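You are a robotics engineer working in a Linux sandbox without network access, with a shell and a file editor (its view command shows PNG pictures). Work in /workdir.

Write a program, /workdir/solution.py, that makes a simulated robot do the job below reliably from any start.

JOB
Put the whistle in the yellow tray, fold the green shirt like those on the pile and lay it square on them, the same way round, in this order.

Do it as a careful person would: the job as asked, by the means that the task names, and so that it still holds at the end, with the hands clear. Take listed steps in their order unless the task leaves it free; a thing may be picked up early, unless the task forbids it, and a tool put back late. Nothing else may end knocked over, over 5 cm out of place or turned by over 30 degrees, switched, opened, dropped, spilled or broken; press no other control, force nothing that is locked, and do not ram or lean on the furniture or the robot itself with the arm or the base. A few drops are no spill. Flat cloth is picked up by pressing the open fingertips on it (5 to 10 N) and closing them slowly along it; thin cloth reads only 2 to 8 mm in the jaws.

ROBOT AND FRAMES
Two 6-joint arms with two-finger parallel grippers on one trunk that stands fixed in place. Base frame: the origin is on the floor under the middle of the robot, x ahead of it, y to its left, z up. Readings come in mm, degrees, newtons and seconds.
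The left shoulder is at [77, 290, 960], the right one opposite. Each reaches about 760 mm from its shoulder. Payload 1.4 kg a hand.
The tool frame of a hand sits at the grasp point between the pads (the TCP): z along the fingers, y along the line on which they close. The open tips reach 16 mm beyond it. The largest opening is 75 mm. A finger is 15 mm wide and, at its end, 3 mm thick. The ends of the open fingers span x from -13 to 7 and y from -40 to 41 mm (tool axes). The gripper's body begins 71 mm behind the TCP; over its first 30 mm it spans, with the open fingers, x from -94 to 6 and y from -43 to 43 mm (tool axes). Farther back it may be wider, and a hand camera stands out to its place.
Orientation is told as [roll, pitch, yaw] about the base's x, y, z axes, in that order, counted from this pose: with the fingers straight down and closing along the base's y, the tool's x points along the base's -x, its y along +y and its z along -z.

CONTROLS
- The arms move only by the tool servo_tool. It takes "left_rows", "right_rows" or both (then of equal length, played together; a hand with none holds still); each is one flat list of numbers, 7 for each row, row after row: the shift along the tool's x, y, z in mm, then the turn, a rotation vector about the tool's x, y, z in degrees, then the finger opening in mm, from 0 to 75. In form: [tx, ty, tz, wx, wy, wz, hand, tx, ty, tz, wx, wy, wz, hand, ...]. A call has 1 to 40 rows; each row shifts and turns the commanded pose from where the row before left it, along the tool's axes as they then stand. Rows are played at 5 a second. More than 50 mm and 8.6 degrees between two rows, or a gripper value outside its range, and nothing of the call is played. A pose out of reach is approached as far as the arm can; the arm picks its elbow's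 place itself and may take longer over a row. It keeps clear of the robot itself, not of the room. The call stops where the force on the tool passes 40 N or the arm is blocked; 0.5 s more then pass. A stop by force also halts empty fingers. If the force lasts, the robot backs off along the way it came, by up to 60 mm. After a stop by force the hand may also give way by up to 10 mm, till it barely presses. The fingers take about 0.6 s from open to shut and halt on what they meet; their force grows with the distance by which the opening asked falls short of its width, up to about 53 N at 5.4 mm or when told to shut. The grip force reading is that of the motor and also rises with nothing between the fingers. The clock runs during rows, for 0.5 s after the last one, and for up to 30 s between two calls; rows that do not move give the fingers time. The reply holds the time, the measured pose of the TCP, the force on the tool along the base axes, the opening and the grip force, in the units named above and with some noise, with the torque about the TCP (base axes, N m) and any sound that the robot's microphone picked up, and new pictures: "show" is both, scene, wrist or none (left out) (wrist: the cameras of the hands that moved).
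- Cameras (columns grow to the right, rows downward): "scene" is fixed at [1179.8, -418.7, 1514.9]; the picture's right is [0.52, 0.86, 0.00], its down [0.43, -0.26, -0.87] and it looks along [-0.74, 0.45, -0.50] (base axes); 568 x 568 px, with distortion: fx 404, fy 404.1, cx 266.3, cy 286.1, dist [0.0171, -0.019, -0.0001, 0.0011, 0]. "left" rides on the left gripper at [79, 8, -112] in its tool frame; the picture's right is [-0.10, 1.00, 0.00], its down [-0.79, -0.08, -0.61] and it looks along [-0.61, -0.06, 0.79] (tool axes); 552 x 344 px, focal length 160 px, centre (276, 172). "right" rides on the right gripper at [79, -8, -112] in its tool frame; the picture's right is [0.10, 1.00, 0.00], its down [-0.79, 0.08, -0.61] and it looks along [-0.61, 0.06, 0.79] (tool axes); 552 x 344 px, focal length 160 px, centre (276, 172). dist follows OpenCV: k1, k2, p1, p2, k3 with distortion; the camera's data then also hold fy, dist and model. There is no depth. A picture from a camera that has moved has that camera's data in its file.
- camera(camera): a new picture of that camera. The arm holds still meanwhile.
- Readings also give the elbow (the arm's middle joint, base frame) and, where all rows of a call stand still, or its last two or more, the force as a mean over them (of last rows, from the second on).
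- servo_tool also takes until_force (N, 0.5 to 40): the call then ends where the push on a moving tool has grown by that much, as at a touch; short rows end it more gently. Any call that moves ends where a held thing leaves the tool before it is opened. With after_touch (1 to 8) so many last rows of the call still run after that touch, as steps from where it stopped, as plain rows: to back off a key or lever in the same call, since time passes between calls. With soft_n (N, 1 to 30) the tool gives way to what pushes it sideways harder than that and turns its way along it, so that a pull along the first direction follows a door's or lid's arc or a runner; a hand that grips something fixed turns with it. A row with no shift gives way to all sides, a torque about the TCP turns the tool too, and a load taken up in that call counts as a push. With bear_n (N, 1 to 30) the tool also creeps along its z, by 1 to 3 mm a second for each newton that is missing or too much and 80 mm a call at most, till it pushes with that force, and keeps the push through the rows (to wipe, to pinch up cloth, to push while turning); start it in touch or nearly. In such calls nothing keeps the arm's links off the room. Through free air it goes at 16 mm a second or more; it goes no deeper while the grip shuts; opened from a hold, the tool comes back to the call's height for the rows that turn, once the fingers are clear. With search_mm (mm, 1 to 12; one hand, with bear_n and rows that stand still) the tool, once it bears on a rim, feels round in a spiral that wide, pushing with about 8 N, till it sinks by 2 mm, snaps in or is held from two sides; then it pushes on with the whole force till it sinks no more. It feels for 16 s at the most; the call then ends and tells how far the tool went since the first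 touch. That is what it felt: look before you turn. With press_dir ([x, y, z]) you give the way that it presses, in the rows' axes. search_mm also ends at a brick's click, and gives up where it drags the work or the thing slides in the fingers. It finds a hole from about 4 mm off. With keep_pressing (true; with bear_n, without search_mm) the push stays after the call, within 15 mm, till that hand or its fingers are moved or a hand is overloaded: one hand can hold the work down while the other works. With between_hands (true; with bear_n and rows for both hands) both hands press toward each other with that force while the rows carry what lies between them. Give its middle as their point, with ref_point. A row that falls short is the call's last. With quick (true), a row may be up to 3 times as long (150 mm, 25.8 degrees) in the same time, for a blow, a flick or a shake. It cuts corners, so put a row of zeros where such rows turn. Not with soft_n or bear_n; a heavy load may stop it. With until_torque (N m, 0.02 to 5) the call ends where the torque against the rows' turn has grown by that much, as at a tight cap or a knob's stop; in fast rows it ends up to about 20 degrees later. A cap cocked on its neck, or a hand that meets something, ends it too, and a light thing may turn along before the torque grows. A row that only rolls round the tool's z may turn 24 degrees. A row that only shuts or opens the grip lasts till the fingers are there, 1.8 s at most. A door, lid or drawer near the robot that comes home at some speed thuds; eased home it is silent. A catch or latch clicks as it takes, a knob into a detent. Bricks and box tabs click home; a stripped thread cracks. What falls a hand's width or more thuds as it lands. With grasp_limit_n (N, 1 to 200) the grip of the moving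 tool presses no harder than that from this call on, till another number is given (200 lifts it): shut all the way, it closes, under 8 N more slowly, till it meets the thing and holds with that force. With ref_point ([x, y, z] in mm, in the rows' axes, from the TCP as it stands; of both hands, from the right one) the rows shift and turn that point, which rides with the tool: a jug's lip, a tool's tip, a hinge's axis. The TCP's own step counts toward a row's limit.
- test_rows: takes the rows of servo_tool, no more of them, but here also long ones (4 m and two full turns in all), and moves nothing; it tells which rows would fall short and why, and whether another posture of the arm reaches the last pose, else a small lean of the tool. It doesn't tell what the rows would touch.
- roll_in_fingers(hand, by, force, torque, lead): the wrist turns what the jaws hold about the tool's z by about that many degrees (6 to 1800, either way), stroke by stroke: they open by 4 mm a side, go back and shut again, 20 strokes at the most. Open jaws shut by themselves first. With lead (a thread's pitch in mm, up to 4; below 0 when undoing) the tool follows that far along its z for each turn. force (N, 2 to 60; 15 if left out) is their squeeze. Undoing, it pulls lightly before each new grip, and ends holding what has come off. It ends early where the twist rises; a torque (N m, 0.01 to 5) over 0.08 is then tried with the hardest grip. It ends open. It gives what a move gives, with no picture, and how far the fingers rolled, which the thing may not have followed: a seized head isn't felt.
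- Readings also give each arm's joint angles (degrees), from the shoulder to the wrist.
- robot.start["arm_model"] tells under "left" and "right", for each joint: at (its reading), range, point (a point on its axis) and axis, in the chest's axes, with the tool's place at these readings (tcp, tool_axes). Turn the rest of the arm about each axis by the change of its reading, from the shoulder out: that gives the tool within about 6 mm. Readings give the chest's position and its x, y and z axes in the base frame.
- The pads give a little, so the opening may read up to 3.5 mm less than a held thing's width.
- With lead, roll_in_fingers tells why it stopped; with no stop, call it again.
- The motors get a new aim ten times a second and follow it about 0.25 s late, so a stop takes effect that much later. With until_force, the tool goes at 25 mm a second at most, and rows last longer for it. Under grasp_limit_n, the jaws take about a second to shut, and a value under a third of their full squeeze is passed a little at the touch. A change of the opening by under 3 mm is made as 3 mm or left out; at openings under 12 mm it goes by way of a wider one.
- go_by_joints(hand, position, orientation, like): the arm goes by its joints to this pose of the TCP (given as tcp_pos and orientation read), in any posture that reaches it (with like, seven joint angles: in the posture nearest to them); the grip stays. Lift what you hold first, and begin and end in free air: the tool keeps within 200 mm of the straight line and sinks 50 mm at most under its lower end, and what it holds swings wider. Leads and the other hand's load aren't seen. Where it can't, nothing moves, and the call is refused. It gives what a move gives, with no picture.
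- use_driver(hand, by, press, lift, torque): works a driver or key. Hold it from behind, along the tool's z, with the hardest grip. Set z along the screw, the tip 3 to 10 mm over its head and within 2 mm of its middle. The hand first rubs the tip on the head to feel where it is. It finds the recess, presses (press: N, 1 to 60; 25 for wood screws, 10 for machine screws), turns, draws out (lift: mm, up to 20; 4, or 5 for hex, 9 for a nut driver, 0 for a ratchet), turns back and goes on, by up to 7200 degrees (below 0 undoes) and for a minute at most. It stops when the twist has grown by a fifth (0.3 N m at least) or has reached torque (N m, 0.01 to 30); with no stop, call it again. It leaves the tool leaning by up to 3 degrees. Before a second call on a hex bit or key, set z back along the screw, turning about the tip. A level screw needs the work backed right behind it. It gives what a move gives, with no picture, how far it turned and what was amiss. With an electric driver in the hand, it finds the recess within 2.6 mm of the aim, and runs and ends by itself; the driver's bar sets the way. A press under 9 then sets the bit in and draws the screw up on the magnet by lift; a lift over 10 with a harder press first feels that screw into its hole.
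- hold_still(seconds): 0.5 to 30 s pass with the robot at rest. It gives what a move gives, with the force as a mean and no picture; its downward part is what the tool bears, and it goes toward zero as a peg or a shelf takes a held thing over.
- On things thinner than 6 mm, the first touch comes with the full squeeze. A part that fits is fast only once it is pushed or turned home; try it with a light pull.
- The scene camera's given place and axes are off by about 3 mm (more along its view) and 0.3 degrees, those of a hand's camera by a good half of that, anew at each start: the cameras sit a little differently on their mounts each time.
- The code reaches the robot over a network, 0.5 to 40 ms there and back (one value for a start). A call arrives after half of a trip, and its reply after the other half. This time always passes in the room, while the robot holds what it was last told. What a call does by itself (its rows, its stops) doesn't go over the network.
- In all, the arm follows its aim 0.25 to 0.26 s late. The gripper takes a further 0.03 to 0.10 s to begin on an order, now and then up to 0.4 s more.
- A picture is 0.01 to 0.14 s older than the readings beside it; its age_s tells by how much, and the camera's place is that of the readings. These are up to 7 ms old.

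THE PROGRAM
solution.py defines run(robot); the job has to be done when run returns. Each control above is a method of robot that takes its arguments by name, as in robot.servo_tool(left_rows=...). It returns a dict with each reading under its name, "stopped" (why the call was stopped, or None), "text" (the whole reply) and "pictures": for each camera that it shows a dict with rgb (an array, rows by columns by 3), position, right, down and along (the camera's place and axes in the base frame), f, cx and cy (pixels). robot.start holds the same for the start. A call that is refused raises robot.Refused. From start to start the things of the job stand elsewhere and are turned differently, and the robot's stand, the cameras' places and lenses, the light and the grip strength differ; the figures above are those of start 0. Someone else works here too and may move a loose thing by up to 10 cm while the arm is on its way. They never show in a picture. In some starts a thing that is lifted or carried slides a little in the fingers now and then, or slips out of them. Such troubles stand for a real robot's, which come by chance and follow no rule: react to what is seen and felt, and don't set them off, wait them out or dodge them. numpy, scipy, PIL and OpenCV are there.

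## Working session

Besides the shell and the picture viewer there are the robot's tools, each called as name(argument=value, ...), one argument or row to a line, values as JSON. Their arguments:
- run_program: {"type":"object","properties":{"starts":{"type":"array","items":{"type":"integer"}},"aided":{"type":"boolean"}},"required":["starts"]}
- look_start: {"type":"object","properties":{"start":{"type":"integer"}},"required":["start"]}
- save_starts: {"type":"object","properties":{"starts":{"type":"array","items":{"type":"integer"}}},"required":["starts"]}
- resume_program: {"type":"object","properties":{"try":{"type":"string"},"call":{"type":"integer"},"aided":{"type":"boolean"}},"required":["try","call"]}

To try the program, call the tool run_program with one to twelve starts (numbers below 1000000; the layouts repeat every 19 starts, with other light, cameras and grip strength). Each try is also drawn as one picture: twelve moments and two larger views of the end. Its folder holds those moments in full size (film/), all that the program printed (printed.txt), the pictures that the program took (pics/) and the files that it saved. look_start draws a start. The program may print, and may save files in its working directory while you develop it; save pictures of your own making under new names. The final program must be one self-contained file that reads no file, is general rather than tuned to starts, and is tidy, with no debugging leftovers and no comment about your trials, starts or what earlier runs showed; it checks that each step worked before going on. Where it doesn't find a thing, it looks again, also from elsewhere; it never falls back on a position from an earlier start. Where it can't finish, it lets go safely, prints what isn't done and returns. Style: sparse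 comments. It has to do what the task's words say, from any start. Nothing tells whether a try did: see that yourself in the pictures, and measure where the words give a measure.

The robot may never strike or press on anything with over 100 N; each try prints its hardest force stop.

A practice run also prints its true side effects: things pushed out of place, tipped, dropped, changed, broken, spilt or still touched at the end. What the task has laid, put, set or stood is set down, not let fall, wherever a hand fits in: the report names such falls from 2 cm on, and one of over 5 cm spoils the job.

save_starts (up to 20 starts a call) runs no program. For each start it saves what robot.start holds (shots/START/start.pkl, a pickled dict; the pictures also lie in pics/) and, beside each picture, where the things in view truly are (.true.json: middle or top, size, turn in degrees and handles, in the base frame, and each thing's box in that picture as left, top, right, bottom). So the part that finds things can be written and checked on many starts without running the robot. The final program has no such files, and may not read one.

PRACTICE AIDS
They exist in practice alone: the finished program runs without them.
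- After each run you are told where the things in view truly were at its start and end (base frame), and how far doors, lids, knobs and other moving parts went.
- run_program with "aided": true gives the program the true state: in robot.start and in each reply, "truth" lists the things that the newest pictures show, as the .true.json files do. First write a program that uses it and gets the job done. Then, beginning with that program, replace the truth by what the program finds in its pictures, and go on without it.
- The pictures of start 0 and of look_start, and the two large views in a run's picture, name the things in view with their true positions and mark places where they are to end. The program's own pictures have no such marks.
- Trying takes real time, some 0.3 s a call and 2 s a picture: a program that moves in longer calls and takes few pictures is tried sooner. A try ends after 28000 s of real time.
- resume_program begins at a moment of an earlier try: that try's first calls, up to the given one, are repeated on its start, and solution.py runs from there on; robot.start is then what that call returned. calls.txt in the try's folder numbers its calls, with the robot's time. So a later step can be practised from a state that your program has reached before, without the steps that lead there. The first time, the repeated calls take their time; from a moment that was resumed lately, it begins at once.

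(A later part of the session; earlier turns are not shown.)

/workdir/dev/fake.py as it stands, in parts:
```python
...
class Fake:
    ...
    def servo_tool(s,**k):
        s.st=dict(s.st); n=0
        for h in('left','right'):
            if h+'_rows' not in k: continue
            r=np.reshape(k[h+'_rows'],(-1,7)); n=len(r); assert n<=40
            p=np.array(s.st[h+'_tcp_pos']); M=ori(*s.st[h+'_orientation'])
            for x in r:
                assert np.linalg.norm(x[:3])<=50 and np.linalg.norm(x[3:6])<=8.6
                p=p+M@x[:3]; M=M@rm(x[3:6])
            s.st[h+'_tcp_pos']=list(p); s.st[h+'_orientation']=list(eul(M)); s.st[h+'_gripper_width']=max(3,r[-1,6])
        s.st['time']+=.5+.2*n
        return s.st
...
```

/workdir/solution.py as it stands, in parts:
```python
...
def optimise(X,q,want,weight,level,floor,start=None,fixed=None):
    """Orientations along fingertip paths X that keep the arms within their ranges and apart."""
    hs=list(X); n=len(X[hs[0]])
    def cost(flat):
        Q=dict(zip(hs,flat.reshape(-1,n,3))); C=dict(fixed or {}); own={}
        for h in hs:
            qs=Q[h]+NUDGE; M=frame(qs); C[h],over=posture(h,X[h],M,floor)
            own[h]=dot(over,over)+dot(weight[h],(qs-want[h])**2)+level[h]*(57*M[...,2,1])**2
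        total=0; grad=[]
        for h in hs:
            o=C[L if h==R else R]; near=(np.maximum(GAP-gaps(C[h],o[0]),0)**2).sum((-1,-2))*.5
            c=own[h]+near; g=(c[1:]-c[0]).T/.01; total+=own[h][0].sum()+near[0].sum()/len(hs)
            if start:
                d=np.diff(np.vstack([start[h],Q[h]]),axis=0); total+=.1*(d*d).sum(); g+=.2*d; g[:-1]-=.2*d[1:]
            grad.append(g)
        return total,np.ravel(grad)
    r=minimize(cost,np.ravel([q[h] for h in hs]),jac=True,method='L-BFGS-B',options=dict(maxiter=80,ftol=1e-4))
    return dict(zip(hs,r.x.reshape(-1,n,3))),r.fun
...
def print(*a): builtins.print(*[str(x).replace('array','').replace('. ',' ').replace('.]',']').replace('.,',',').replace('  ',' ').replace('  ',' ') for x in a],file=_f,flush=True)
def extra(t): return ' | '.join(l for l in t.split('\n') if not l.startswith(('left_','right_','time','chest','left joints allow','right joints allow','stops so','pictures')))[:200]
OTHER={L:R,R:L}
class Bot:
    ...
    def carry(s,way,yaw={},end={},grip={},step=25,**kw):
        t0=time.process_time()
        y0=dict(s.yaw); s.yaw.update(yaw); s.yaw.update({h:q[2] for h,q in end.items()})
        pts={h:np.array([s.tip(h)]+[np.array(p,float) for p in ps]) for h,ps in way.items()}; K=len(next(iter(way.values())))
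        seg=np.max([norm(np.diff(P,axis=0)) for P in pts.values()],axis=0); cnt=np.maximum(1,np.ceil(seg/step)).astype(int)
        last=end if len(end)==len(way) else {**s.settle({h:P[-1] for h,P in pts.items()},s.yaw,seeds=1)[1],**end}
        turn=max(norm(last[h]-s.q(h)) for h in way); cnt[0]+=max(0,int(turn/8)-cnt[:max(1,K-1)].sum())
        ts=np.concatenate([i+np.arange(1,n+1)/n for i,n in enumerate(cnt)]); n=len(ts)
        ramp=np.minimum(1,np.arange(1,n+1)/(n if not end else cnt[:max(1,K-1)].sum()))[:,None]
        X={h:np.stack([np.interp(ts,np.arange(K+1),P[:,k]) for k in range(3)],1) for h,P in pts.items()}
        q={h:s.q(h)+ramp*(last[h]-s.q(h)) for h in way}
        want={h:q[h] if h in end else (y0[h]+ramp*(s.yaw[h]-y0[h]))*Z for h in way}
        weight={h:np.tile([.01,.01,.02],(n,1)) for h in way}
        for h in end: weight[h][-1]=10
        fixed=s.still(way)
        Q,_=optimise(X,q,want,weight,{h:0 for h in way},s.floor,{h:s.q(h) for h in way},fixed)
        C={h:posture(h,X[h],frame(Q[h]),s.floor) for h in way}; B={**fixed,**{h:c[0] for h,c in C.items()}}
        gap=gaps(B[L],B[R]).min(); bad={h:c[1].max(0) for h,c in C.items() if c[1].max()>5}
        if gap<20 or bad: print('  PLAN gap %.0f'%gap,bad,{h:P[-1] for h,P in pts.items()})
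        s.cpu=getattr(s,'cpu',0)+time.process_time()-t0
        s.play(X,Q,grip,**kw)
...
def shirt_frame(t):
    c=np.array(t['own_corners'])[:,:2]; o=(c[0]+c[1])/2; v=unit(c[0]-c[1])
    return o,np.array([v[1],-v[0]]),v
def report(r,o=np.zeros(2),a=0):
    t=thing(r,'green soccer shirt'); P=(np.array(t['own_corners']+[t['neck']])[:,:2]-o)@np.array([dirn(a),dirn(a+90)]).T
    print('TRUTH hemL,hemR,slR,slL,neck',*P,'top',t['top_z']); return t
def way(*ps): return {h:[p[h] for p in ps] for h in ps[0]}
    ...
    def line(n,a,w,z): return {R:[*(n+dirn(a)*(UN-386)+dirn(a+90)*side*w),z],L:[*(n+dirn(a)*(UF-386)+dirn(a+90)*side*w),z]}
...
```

View /workdir/dev/t.png

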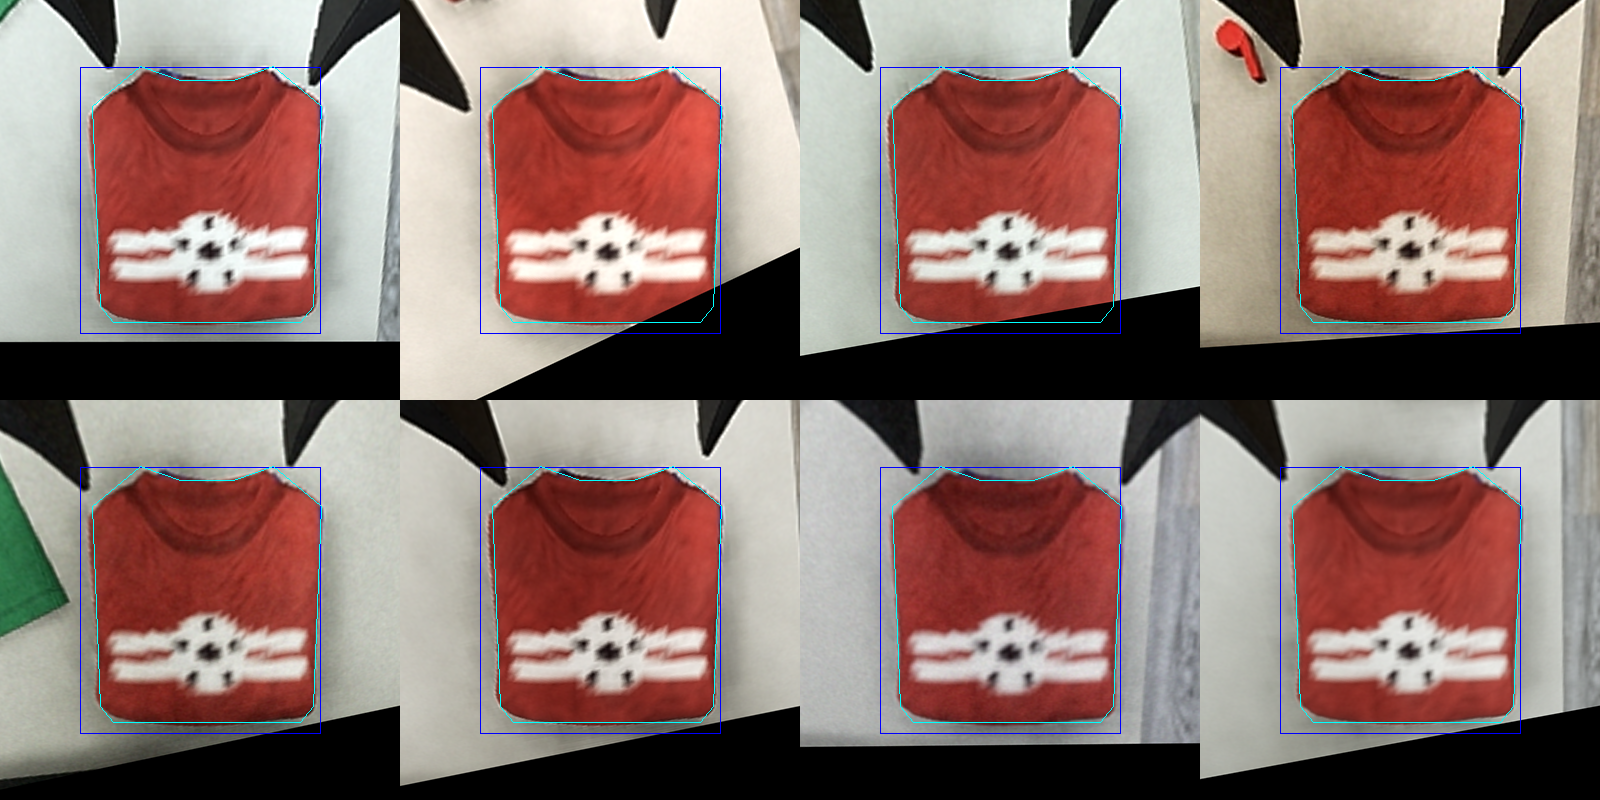

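```bash
cd /workdir/dev
cat > geo.py <<'E'
import numpy as np
import cv2
from scipy import ndimage
from scipy.optimize import least_squares, minimize
from scipy.spatial.transform import Rotation

L, R = 'left', 'right'
HANDS = (L, R)
OTHER = {L: R, R: L}
UP = np.array([0, 0, 1.])
DOWNWARD = np.diag([-1., 1, -1])
TABLE, RIM, PILE_TOP = 740, 766, 780


class Trouble(Exception):
    pass


def dot(a, b):
    return (a * b).sum(-1)


def norm(a):
    return np.sqrt(dot(a, a))


def unit(a):
    return a / np.maximum(norm(a), 1e-9)[..., None]


def wrap(a):
    return (a + 180) % 360 - 180


def heading(a):
    return np.array([np.cos(np.radians(a)), np.sin(np.radians(a))])


def bearing(d):
    return np.degrees(np.arctan2(d[1], d[0]))


def matrix(w):
    return Rotation.from_rotvec(w, degrees=True).as_matrix()


def rotvec(m):
    return Rotation.from_matrix(m).as_rotvec(degrees=True)


class Pose:
    """A place and heading on the table: u runs ahead, v to the left."""

    def __init__(self, at, yaw, fit=1.):
        self.at, self.yaw, self.fit = np.array(at, float), float(yaw), fit
        self.axes = np.array([heading(yaw), heading(yaw + 90)])

    def __call__(self, u, v, z=None):
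        p = self.at + np.array([u, v]) @ self.axes
        return p if z is None else np.append(p, z)

    def local(self, p):
        return (p - self.at) @ self.axes.T

    def moved(self, u, v, turn=0):
        return Pose(self(u, v), self.yaw + turn, self.fit)


E
cat > see.py <<'E'
# ---------------------------------------------------------------- seeing

CELL = 2.
GRID = np.dstack(np.meshgrid(np.arange(80, 780, CELL), np.arange(-500, 620, CELL), indexing='ij'))


def mirrored(half, shift=0):
    return np.array(half + [(u, -v) for u, v in half[::-1]]) + [0, shift]


def emblem(u=0, v=0):
    ball = 31 * heading(np.arange(0, 360, 20)).T
    return [p + [u, v] for p in (ball, mirrored([(6, 73), (20, 73)]), mirrored([(-20, 73), (-6, 73)]))]


class Model:
    """Coloured polygons with pale cut-outs, lying at height z."""

    def __init__(self, colour, z, solid, cut=()):
        self.colour, self.z, self.solid, self.cut = colour, z, solid, cut

    def kernel(self, yaw):
        n = int(max(norm(p).max() for p in self.solid) / CELL) + 15
        mask = np.zeros((2 * n + 1, 2 * n + 1), np.uint8)
        for polygons, value in ((self.solid, 255), (self.cut, 0)):
            for p in polygons:
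                cells = (p @ Pose((0, 0), yaw).axes / CELL + n)[:, ::-1]
                cv2.fillPoly(mask, [np.int32(cells * 16)], value, cv2.LINE_AA, 4)
        mask = np.float32(mask) / 255
        k = mask - cv2.GaussianBlur(mask, (0, 0), 5)
        return k / (k * (2 * mask - 1)).sum()

    def match(self, score, yaws, near=None):
        def best(yaw):
            fit = cv2.filter2D(score, -1, self.kernel(yaw), borderType=cv2.BORDER_CONSTANT)
            if near is not None:
                fit[norm(GRID - near) > 150] = -1
            i = np.unravel_index(fit.argmax(), fit.shape)
            return Pose(GRID[i], yaw, float(fit[i]))

        pose, step = max(map(best, yaws), key=lambda p: p.fit), yaws[1] - yaws[0]
        while step > 1:
            step /= 2
            pose = max(pose, best(pose.yaw - step), best(pose.yaw + step), key=lambda p: p.fit)
        return pose

    def outline(self, pose):
        corners = pose.at + self.solid[0] @ pose.axes
        sense = np.sign(cv2.contourArea(np.float32(corners), True))
        points, normals = [], []
        for a, b in zip(corners, np.roll(corners, -1, 0)):
            d = unit(b - a)
            for t in np.arange(8, norm(b - a) - 4, 8):
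                points.append(a + t * d)
                normals.append(sense * np.array([d[1], -d[0]]))
        return np.array(points), np.array(normals)


# The shirt's origin is the middle of its emblem, and u runs toward the collar.
SHIRT = Model('green', TABLE + 3, [mirrored([(-252, 150), (-20, 150), (-38, 186), (48, 234), (147, 50), (134, 20)])], emblem())
PILE = Model('red', PILE_TOP - 5, [mirrored([(-91, 70), (-80, 80), (70, 86), (100, 50), (90, 20)], -4)], emblem(-41, -4))
TRAY = Model('yellow', RIM - 4, [mirrored([(-55, 50), (-50, 55), (50, 55), (55, 50)])])
EMBLEM = Model('pale', None, emblem())


def blobs(mask):
    labels, _ = ndimage.label(mask)
    return [labels == i + 1 for i in np.argsort(-np.bincount(labels.ravel())[1:])[:8]]


class View:
    """A picture, laid out as maps of level planes. error: the camera's shift and turn."""

    def __init__(self, picture, error=np.zeros(6)):
        self.picture = picture
        self.correct(error)
        rgb = self.plane(TABLE)[(abs(GRID - [440, 50]) < [240, 350]).all(-1)]
        grey = rgb[(rgb.min(1) > .72 * rgb.max(1)) & (rgb.max(1) > 90)]
        self.white = np.median(grey, 0) if len(grey) > 200 else np.full(3, 200, np.float32)

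    def correct(self, error):
        p = self.picture
        self.error, self.eye = error, p['position'] + error[:3]
        self.axes = np.array([p['right'], p['down'], p['along']]) @ matrix(error[3:]).T

    def pixels(self, points):
        p = self.picture
        x, y, z = np.moveaxis((points - self.eye) @ self.axes.T, -1, 0)
        x, y = x / np.maximum(z, 1), y / np.maximum(z, 1)
        k1, k2, p1, p2, k3 = p.get('dist', np.zeros(5))
        r = np.minimum(x * x + y * y, 3)
        k = 1 + k1 * r + k2 * r ** 2 + k3 * r ** 3
        x, y = x * k + 2 * p1 * x * y + p2 * (r + 2 * x * x), y * k + p1 * (r + 2 * y * y) + 2 * p2 * x * y
        return np.float32(np.stack([p['f'] * x + p['cx'], p.get('fy', p['f']) * y + p['cy']], -1).clip(-99, 9999))

    def plane(self, z):
        pixels = self.pixels(np.dstack([GRID, np.full(GRID.shape[:2], z)]))
        return np.float32(cv2.remap(np.ascontiguousarray(self.picture['rgb']), pixels, None, cv2.INTER_CUBIC))

    def colours(self, z):
        def over(a, b, half):
            return np.clip((a - b) / (a + b + .06) / half - .5, 0, 1)

        r, g, b = np.moveaxis(cv2.GaussianBlur(self.plane(z), (0, 0), .6) / self.white, -1, 0)
        maps = {'green': np.minimum(over(g, r, .15), over(g, b, .06)),
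                'red': over(r, g, .18) * (r - g > 2 * (g - b)),
                'yellow': over(g, b, .22) * (g - b > .9 * (r - g)) * (r > .95 * g),
                'blue': np.minimum(over(b, r, .15), over(b, g, .1))}
        maps['pale'] = (1 - np.max(list(maps.values()), 0)) * np.clip(g / .2 - 1.3, 0, 1)
        return {name: np.float32(m) for name, m in maps.items()}

    def moved_to(self, p, z, to):
        """Where a point seen at height z lies if it is truly at another height."""
        return p + (self.eye[:2] - p) * (to - z) / (self.eye[2] - z)

    def find(self, model, near=None):
        maps = self.colours(model.z)
        yaws = np.arange(0, 90, 15) if model is TRAY else np.arange(-56, 57, 7)
        return model.match(maps[model.colour] - maps['pale'] - maps['blue'], yaws, near)

    def emblem(self, z, guess):
        maps = self.colours(z)
        inside = ndimage.binary_fill_holes(ndimage.binary_closing(maps['green'] > .5, iterations=6))
        return EMBLEM.match(maps['pale'] * inside - maps['green'], guess.yaw + np.arange(-40, 41, 8), guess.at)

    def whistle(self, pile, near=None):
        """The middle of its barrel, headed along the mouthpiece."""
        z, found = TABLE + 14, []
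        for blob in blobs(self.colours(z)['red'] > .5):
            cells = GRID[blob]
            middle, area = cells.mean(0), len(cells) * CELL ** 2
            on_pile = (abs(pile.local(self.moved_to(middle, z, PILE.z))) < [105, 95]).all()
            if on_pile or not 350 < area < 2800 or (near is not None and norm(middle - near) > 130):
                continue
            depth = ndimage.distance_transform_edt(blob)
            barrel = GRID[depth > depth.max() - .8].mean(0)
            axis = np.linalg.eigh(np.cov(cells.T))[1][:, 1]
            axis = axis if axis @ (middle - barrel) > 0 else -axis
            found.append(Pose(barrel, bearing(axis), np.exp(-np.log(area / 1000) ** 2)))
        return max(found, key=lambda p: p.fit, default=None)

    def calibrate(self, marks):
        """Moves the camera till the outlines of known things fall on their edges; gives how many points agree."""
        def misfit(error):
            self.correct(error)
            d = rays @ self.axes
            hit = self.eye + d * ((points[:, 2] - self.eye[2]) / d[:, 2])[:, None]
            return np.r_[dot((hit - points)[:, :2], normals) / 2, error / [12, 12, 6, 4, 4, 4]]

        for reach in (44, 24, 12, 6):
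            t, found = np.arange(-reach - 6, reach + 7.), []
            for model, pose in marks:
                maps = self.colours(model.z)
                p, n = model.outline(pose)
                cells = np.moveaxis((p[:, None] + t[:, None] * n[:, None] - GRID[0, 0]) / CELL, -1, 0)
                inner, outer = (ndimage.uniform_filter1d(ndimage.map_coordinates(m, cells, order=1), 7)
                                for m in (maps[model.colour], maps['pale'] + maps['blue']))
                step, s = inner[:, :-6] * outer[:, 6:], t[3:-3]
                z = np.full(len(p), model.z)
                edge = np.c_[p + s[(step * (1 - .3 * abs(s) / reach)).argmax(1), None] * n, z]
                found.append(np.c_[(edge - self.eye) @ self.axes.T, p, z, n][step.max(1) > .5])
            rays, points, normals = np.split(np.vstack(found), [3, 6], 1)
            result = least_squares(misfit, self.error, loss='cauchy', f_scale=reach / 6)
            self.correct(result.x)
        return int((abs(result.fun[:-6]) < 2).sum())

    def true_place(self, point):
        """Where a point that rides with this camera truly is, given its reading."""
        return self.eye + matrix(self.error[3:]) @ (point - self.picture['position'])


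E
cat > arms.py <<'E'
# ---------------------------------------------------------------- moving
# A hand's attitude is (tilt about x, tilt about y, yaw); its place is that of its fingertips.

BASE = {L: np.array([60, 300., 960]), R: np.array([60, -300., 960])}
RADII = np.array([45, 48, 50, 50, 42, 42, 42, 42, 42, 55, 46, 42, 34, 20, 20, 20, 20, 26, 10, 16, 17.])
TIP = 16


def tool_axes(attitude):
    flat = attitude.reshape(-1, 3)
    return (matrix(flat * [1, 1, 0]) @ matrix(flat * UP) @ DOWNWARD).reshape(*attitude.shape, 3)


def posture(hand, tip, axes, heaps=()):
    """Spheres that cover the arm, and by how much it exceeds its reach, ranges and clearances."""
    x, y, z = np.moveaxis(axes, -1, 0)
    tcp = tip - TIP * z
    wrist = tcp - 166.3 * z - 44 * x
    out = unit((wrist - BASE[hand]) * [1, 1, 0])
    side = np.cross(UP, out)
    link = unit(z - dot(z, side)[..., None] * side)
    normal = np.cross(link, side)
    knuckle, shoulder = wrist - 74 * link, BASE[hand] + 20 * out
    span, along = norm(knuckle - shoulder), unit(knuckle - shoulder)
    foot = (264 ** 2 + span ** 2 - 252.3 ** 2) / (2 * span)
    rise = np.sqrt(np.maximum(264 ** 2 - foot ** 2, 400))
    elbow = shoulder + foot[..., None] * along + rise[..., None] * np.cross(along, side)
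    forearm = unit(knuckle - elbow)
    above = np.cross(forearm, side)
    pitch = np.degrees(np.arctan2(-dot(link, above), dot(link, forearm))) - 13.8
    swing = np.degrees(np.arcsin(dot(z, side).clip(-1, 1)))
    roll = np.degrees(np.arctan2(dot(y, normal), -dot(x, normal)))
    root, body = elbow + 42 * above, tcp - 88 * z - 44 * x
    spheres = np.stack([shoulder + (elbow - shoulder) * t for t in (.1, .4, .7, 1)]
                       + [root + (knuckle - root) * t for t in (0, .2, .4, .6, .8)]
                       + [knuckle, wrist, wrist + 68 * normal, wrist + 45 * z]
                       + [body + s * y + t * x for s in (-21, 21) for t in (-32, 32)]
                       + [tcp - 50 * z - 10 * x, tcp, tcp + 79 * x - 112 * z, tcp + 25 * x - 112 * z], -2)
    end = spheres[..., 9:, :]
    crossbar = (np.hypot(np.maximum(end[..., 0] - 170, 0), np.maximum(end[..., 2] - 864, 0)) - RADII[9:]).min(-1)
    post = (norm(spheres[..., 3:, :2]) - RADII[3:]).min(-1)
    own = (norm(spheres[..., :4, None, :] - spheres[..., None, 13:, :]) - RADII[:4, None] - RADII[13:]).min((-1, -2))
    bulk = np.delete(end, [8, 9], -2)
    height = bulk[..., 2] - TABLE
    for middle, radius, top in heaps:
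        height = np.minimum(height, np.maximum(bulk[..., 2] - top, norm(bulk[..., :2] - middle) - radius))
    floor = (height - np.delete(RADII[9:], [8, 9])).min(-1)
    excess = [span - 497, 165 - span, abs(pitch) - 80, abs(swing) - 72, abs(roll) - 108,
              14 - crossbar, 70 - post, 15 - own, 18 - floor]
    return spheres, np.maximum(np.stack(excess, -1), 0)


def gaps(a, b):
    squares = dot(a, a)[..., :, None] + dot(b, b)[..., None, :] - 2 * a @ np.swapaxes(b, -1, -2)
    return np.sqrt(np.maximum(squares, 0)) - RADII[:, None] - RADII


class Arms:
    def __init__(self, robot):
        self.robot, self.reply = robot, robot.start
        self.grip = {h: min(75, self.width(h)) for h in HANDS}
        self.wish = {h: self.attitude(h) for h in HANDS}
        self.heaps, self.gap = [], 32

    def width(self, hand):
        return self.reply[hand + '_gripper_width']

    def axes(self, hand):
        return Rotation.from_euler('xyz', self.reply[hand + '_orientation'], degrees=True).as_matrix() @ DOWNWARD

    def tip(self, hand):
        return np.array(self.reply[hand + '_tcp_pos']) + TIP * self.axes(hand)[:, 2]

    def attitude(self, hand):
        axes = self.axes(hand)
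        tilt = unit(np.cross(-UP, axes[:, 2])) * np.degrees(np.arccos(np.clip(-axes[2, 2], -1, 1)))
        return tilt + UP * bearing(-(matrix(-tilt) @ axes)[:, 0])

    def servo(self, rows, **options):
        flat = {h + '_rows': np.ravel(r).astype(float).tolist() for h, r in rows.items()}
        self.reply = self.robot.servo_tool(**flat, **options)
        self.grip.update({h: r[-1][6] for h, r in rows.items()})
        note(self.reply)  #DBG

    def optimise(self, paths, guess, wish, weight, level=(), smooth=False):
        """Attitudes along fingertip paths that keep the arms within their ranges and apart."""
        hands = list(paths)
        still = {h: posture(h, self.tip(h)[None, None], self.axes(h)[None, None])[0] for h in HANDS if h not in paths}
        start = {h: self.attitude(h) for h in hands}
        nudge = np.vstack([np.zeros(3), .01 * np.eye(3)])[:, None]

        def cost(flat):
            attitudes, spheres, costs = dict(zip(hands, flat.reshape(len(hands), -1, 3))), dict(still), {}
            for h in hands:
                q = attitudes[h] + nudge
                axes = tool_axes(q)
                spheres[h], excess = posture(h, paths[h], axes, self.heaps)
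                costs[h] = dot(excess, excess) + dot(weight[h], (q - wish[h]) ** 2)
                costs[h] += (h in level) * (128 * axes[..., 2, 1]) ** 2
            total, gradient = 0, []
            for h in hands:
                close = .5 * (np.maximum(self.gap - gaps(spheres[h], spheres[OTHER[h]][0]), 0) ** 2).sum((-1, -2))
                total += costs[h][0].sum() + close[0].sum() / len(hands)
                slope = ((costs[h] + close)[1:] - (costs[h] + close)[0]).T / .01
                if smooth:
                    d = np.diff(np.vstack([start[h], attitudes[h]]), axis=0)
                    total += .1 * (d * d).sum()
                    slope += .2 * d
                    slope[:-1] -= .2 * d[1:]
                gradient.append(slope)
            return total, np.ravel(gradient)

        result = minimize(cost, np.ravel([guess[h] for h in hands]), jac=True, method='L-BFGS-B',
                          options={'maxiter': 80, 'ftol': 1e-4})
        return dict(zip(hands, result.x.reshape(len(hands), -1, 3))), result.fun

    def settle(self, places, wish, level=(), firm=.02, seeds=6):
        """The cost and attitudes nearest to the wished ones with which the hands can stand at these places."""
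        random, found = np.random.default_rng(0), []
        paths = {h: np.array([p]) for h, p in places.items()}
        weight = {h: np.array([.01, .01, firm if h in level else .02]) for h in places}
        for i in range(seeds):
            guess = {h: wish[h] + (random.normal(0, [25, 25, 12]) if i else (self.attitude(h) - wish[h]) * [1, 1, 0])
                     for h in places}
            q, cost = self.optimise(paths, guess, wish, weight, level)
            cost += .001 * sum(norm(q[h][0] - self.attitude(h)) ** 2 for h in places)
            found.append((cost, {h: q[h][0] for h in places}))
        return min(found, key=lambda f: f[0])

    def plan(self, ways, wish, end, step):
        corners = {h: np.vstack([self.tip(h), *way]) for h, way in ways.items()}
        lengths = np.max([norm(np.diff(c, axis=0)) for c in corners.values()], 0)
        counts = np.maximum(1, np.ceil(lengths / step)).astype(int)
        last = end
        if len(end) < len(ways):
            last = {**self.settle({h: c[-1] for h, c in corners.items()}, wish, seeds=1)[1], **end}
        turning = slice(max(1, len(counts) - bool(end)))
        counts[0] += max(0, int(max(norm(last[h] - self.attitude(h)) for h in ways) / 8) - counts[turning].sum())
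        t = np.concatenate([i + np.arange(1, n + 1) / n for i, n in enumerate(counts)])
        ramp = np.minimum(1, np.arange(1, len(t) + 1) / counts[turning].sum())[:, None]
        paths = {h: np.stack([np.interp(t, np.arange(len(c)), k) for k in c.T], 1) for h, c in corners.items()}
        guess = {h: self.attitude(h) + ramp * (last[h] - self.attitude(h)) for h in ways}
        wishes = {h: guess[h] if h in end else self.wish[h] + ramp * (wish[h] - self.wish[h]) for h in ways}
        weight = {h: np.tile([.01, .01, .02], (len(t), 1)) for h in ways}
        for h in end:
            weight[h][-1] = 10
        return paths, self.optimise(paths, guess, wishes, weight, smooth=True)[0]

    def rows(self, paths, attitudes, grip):
        poses = {h: [(self.tip(h), self.axes(h)), *zip(paths[h], tool_axes(attitudes[h]))] for h in paths}
        rows = {h: [] for h in paths}
        for i in range(min(map(len, paths.values()))):
            steps = {}
            for h in paths:
                (a, axes), (b, to) = poses[h][i:i + 2]
                steps[h] = b - a - TIP * (to - axes)[:, 2], rotvec(axes.T @ to), axes
            n = 1 + int(max(max(norm(shift) / 48.5, norm(turn) / 8.3) for shift, turn, _ in steps.values()))
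            for h, (shift, turn, axes) in steps.items():
                rows[h] += [[*shift @ axes @ matrix(turn * k / n) / n, *turn / n, grip.get(h, self.grip[h])]
                            for k in range(n)]
        return rows

    def move(self, ways, wish=None, end=None, grip=None, step=25, show=None, **options):
        """Takes the fingertips through the points of ways, leaning the hands as little from wish as need be."""
        end = end or {}
        wish = {**self.wish, **end, **(wish or {})}
        paths, attitudes = self.plan(ways, wish, end, step)
        check_plan(self, paths, attitudes)  #DBG
        rows = self.rows(paths, attitudes, grip or {})
        count = min(map(len, rows.values()))
        for i in range(0, count, 40):
            if show and i + 40 >= count:
                options['show'] = show
            self.servo({h: r[i:i + 40] for h, r in rows.items()}, **options)
            if self.reply['stopped']:
                break
        self.wish = wish

    def fingers(self, hands, openings, **options):
        self.servo({h: [[0, 0, 0, 0, 0, 0, w] for w in openings] for h in hands}, **options)

    def withdraw(self, hands, opening, back=30):
        self.fingers(hands, [opening] * 2)
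        ways = {h: [self.tip(h) - back * self.axes(h)[:, 2] + rise * UP for rise in (4, 65)] for h in hands}
        self.move(ways)

    def park(self, **options):
        ways = {h: [[*self.tip(h)[:2], max(self.tip(h)[2], 900)], [300, 1.42 * BASE[h][1], 930]] for h in HANDS}
        self.move(ways, end={h: np.zeros(3) for h in HANDS}, grip={L: 75, R: 75}, step=48, **options)


E
cat > dbg.py <<'E'
import builtins, time
np.set_printoptions(precision=0,suppress=True,linewidth=200)
_f=open('log.txt','w'); _T=[0]
Pose.__repr__=lambda s:'(%.0f %.0f %.0fd f%.2f)'%(*s.at,s.yaw,s.fit)
def log(*a): builtins.print('t%.0f'%_T[0],*[' '.join(('%.1f'%x if isinstance(x,float) else str(x)).replace('array','').replace('. ',' ').replace('.]',']').replace('.,',',').split()).replace('[ ','[') for x in a],file=_f,flush=True)
def note(r):
    _T[0]=r['time']
    t=' | '.join(l for l in r['text'].split('\n') if not l.startswith(('left_','right_','time','chest','left joints allow','right joints allow','stops so','pictures')))[:220]
    if t: log('TEXT',t)
def check_plan(s,paths,att):
    C={h:posture(h,paths[h],tool_axes(att[h]),s.heaps) for h in paths}
    B={h:C[h][0] if h in C else posture(h,s.tip(h)[None],s.axes(h)[None])[0] for h in HANDS}
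    gap=gaps(B[L],B[R]).min(); bad={h:c[1].max(0) for h,c in C.items() if c[1].max()>5}
    if gap<20 or bad: log('PLAN gap %.0f'%gap,bad,{h:P[-1] for h,P in paths.items()})
def truth(r,name): return next((t for t in r.get('truth',[]) if t['name']==name),None)
def report(r,pose):
    t=truth(r,'green soccer shirt')
    if t: log('TRUTH hemL,hemR,slR,slL,neck',*pose.local(np.array(t['own_corners']+[t['neck']])[:,:2]),'top',t['top_z'])
def shot(view,pose,z,name,half=(150,150),box=False,at=(0,0)):
    k=min(half)/150; us=np.arange(half[0],-half[0],-k)+at[0]; vs=np.arange(half[1],-half[1],-k)+at[1]
    uv=np.dstack(np.meshgrid(us,vs,indexing='ij')); X=np.dstack([pose.at+uv@pose.axes,np.full(uv.shape[:2],z)])
    im=cv2.remap(np.ascontiguousarray(view.picture['rgb']),view.pixels(X),None,cv2.INTER_CUBIC)
    px=lambda u,v:(int((vs[0]-v)/k),int((us[0]-u)/k))
    if box:
        for m,c in ((0,(0,0,255)),(25,(255,0,255))): cv2.rectangle(im,px(99.5+m,90+m),px(-99.5-m,-90-m),c)
        cv2.line(im,px(130,0),px(110,0),(0,0,255))
    cv2.imwrite(name+'.png',im[...,::-1])


E
cat > mk.sh <<'E'
cd /workdir/dev; cat geo.py dbg.py see.py arms.py job.py var.py > ../solution.py
E
cat fake.py
```

```text
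import sys,json,pickle,numpy as np,os
os.makedirs('/tmp/fake',exist_ok=True); src=open('/workdir/solution.py').read(); os.chdir('/tmp/fake')
ns={}; exec(src,ns); ori,eul,rm=ns['ori'],ns['eul'],ns['rm']
class Fake:
    class Refused(Exception): pass
    def __init__(s,n):
        s.start=pickle.load(open(f'/workdir/shots/{n}/start.pkl','rb')); s.start['truth']=json.load(open(f'/workdir/shots/{n}/pics/000_scene.true.json'))['things']; s.st=dict(s.start,text='')
    def servo_tool(s,**k):
        s.st=dict(s.st); n=0
        for h in('left','right'):
            if h+'_rows' not in k: continue
            r=np.reshape(k[h+'_rows'],(-1,7)); n=len(r); assert n<=40
            p=np.array(s.st[h+'_tcp_pos']); M=ori(*s.st[h+'_orientation'])
            for x in r:
                assert np.linalg.norm(x[:3])<=50 and np.linalg.norm(x[3:6])<=8.6
                p=p+M@x[:3]; M=M@rm(x[3:6])
            s.st[h+'_tcp_pos']=list(p); s.st[h+'_orientation']=list(eul(M)); s.st[h+'_gripper_width']=max(3,r[-1,6])
        s.st['time']+=.5+.2*n
        return s.st
for n in sys.argv[1:]:
    ns['print']('=== start',n); ns['run'](Fake(n))
```

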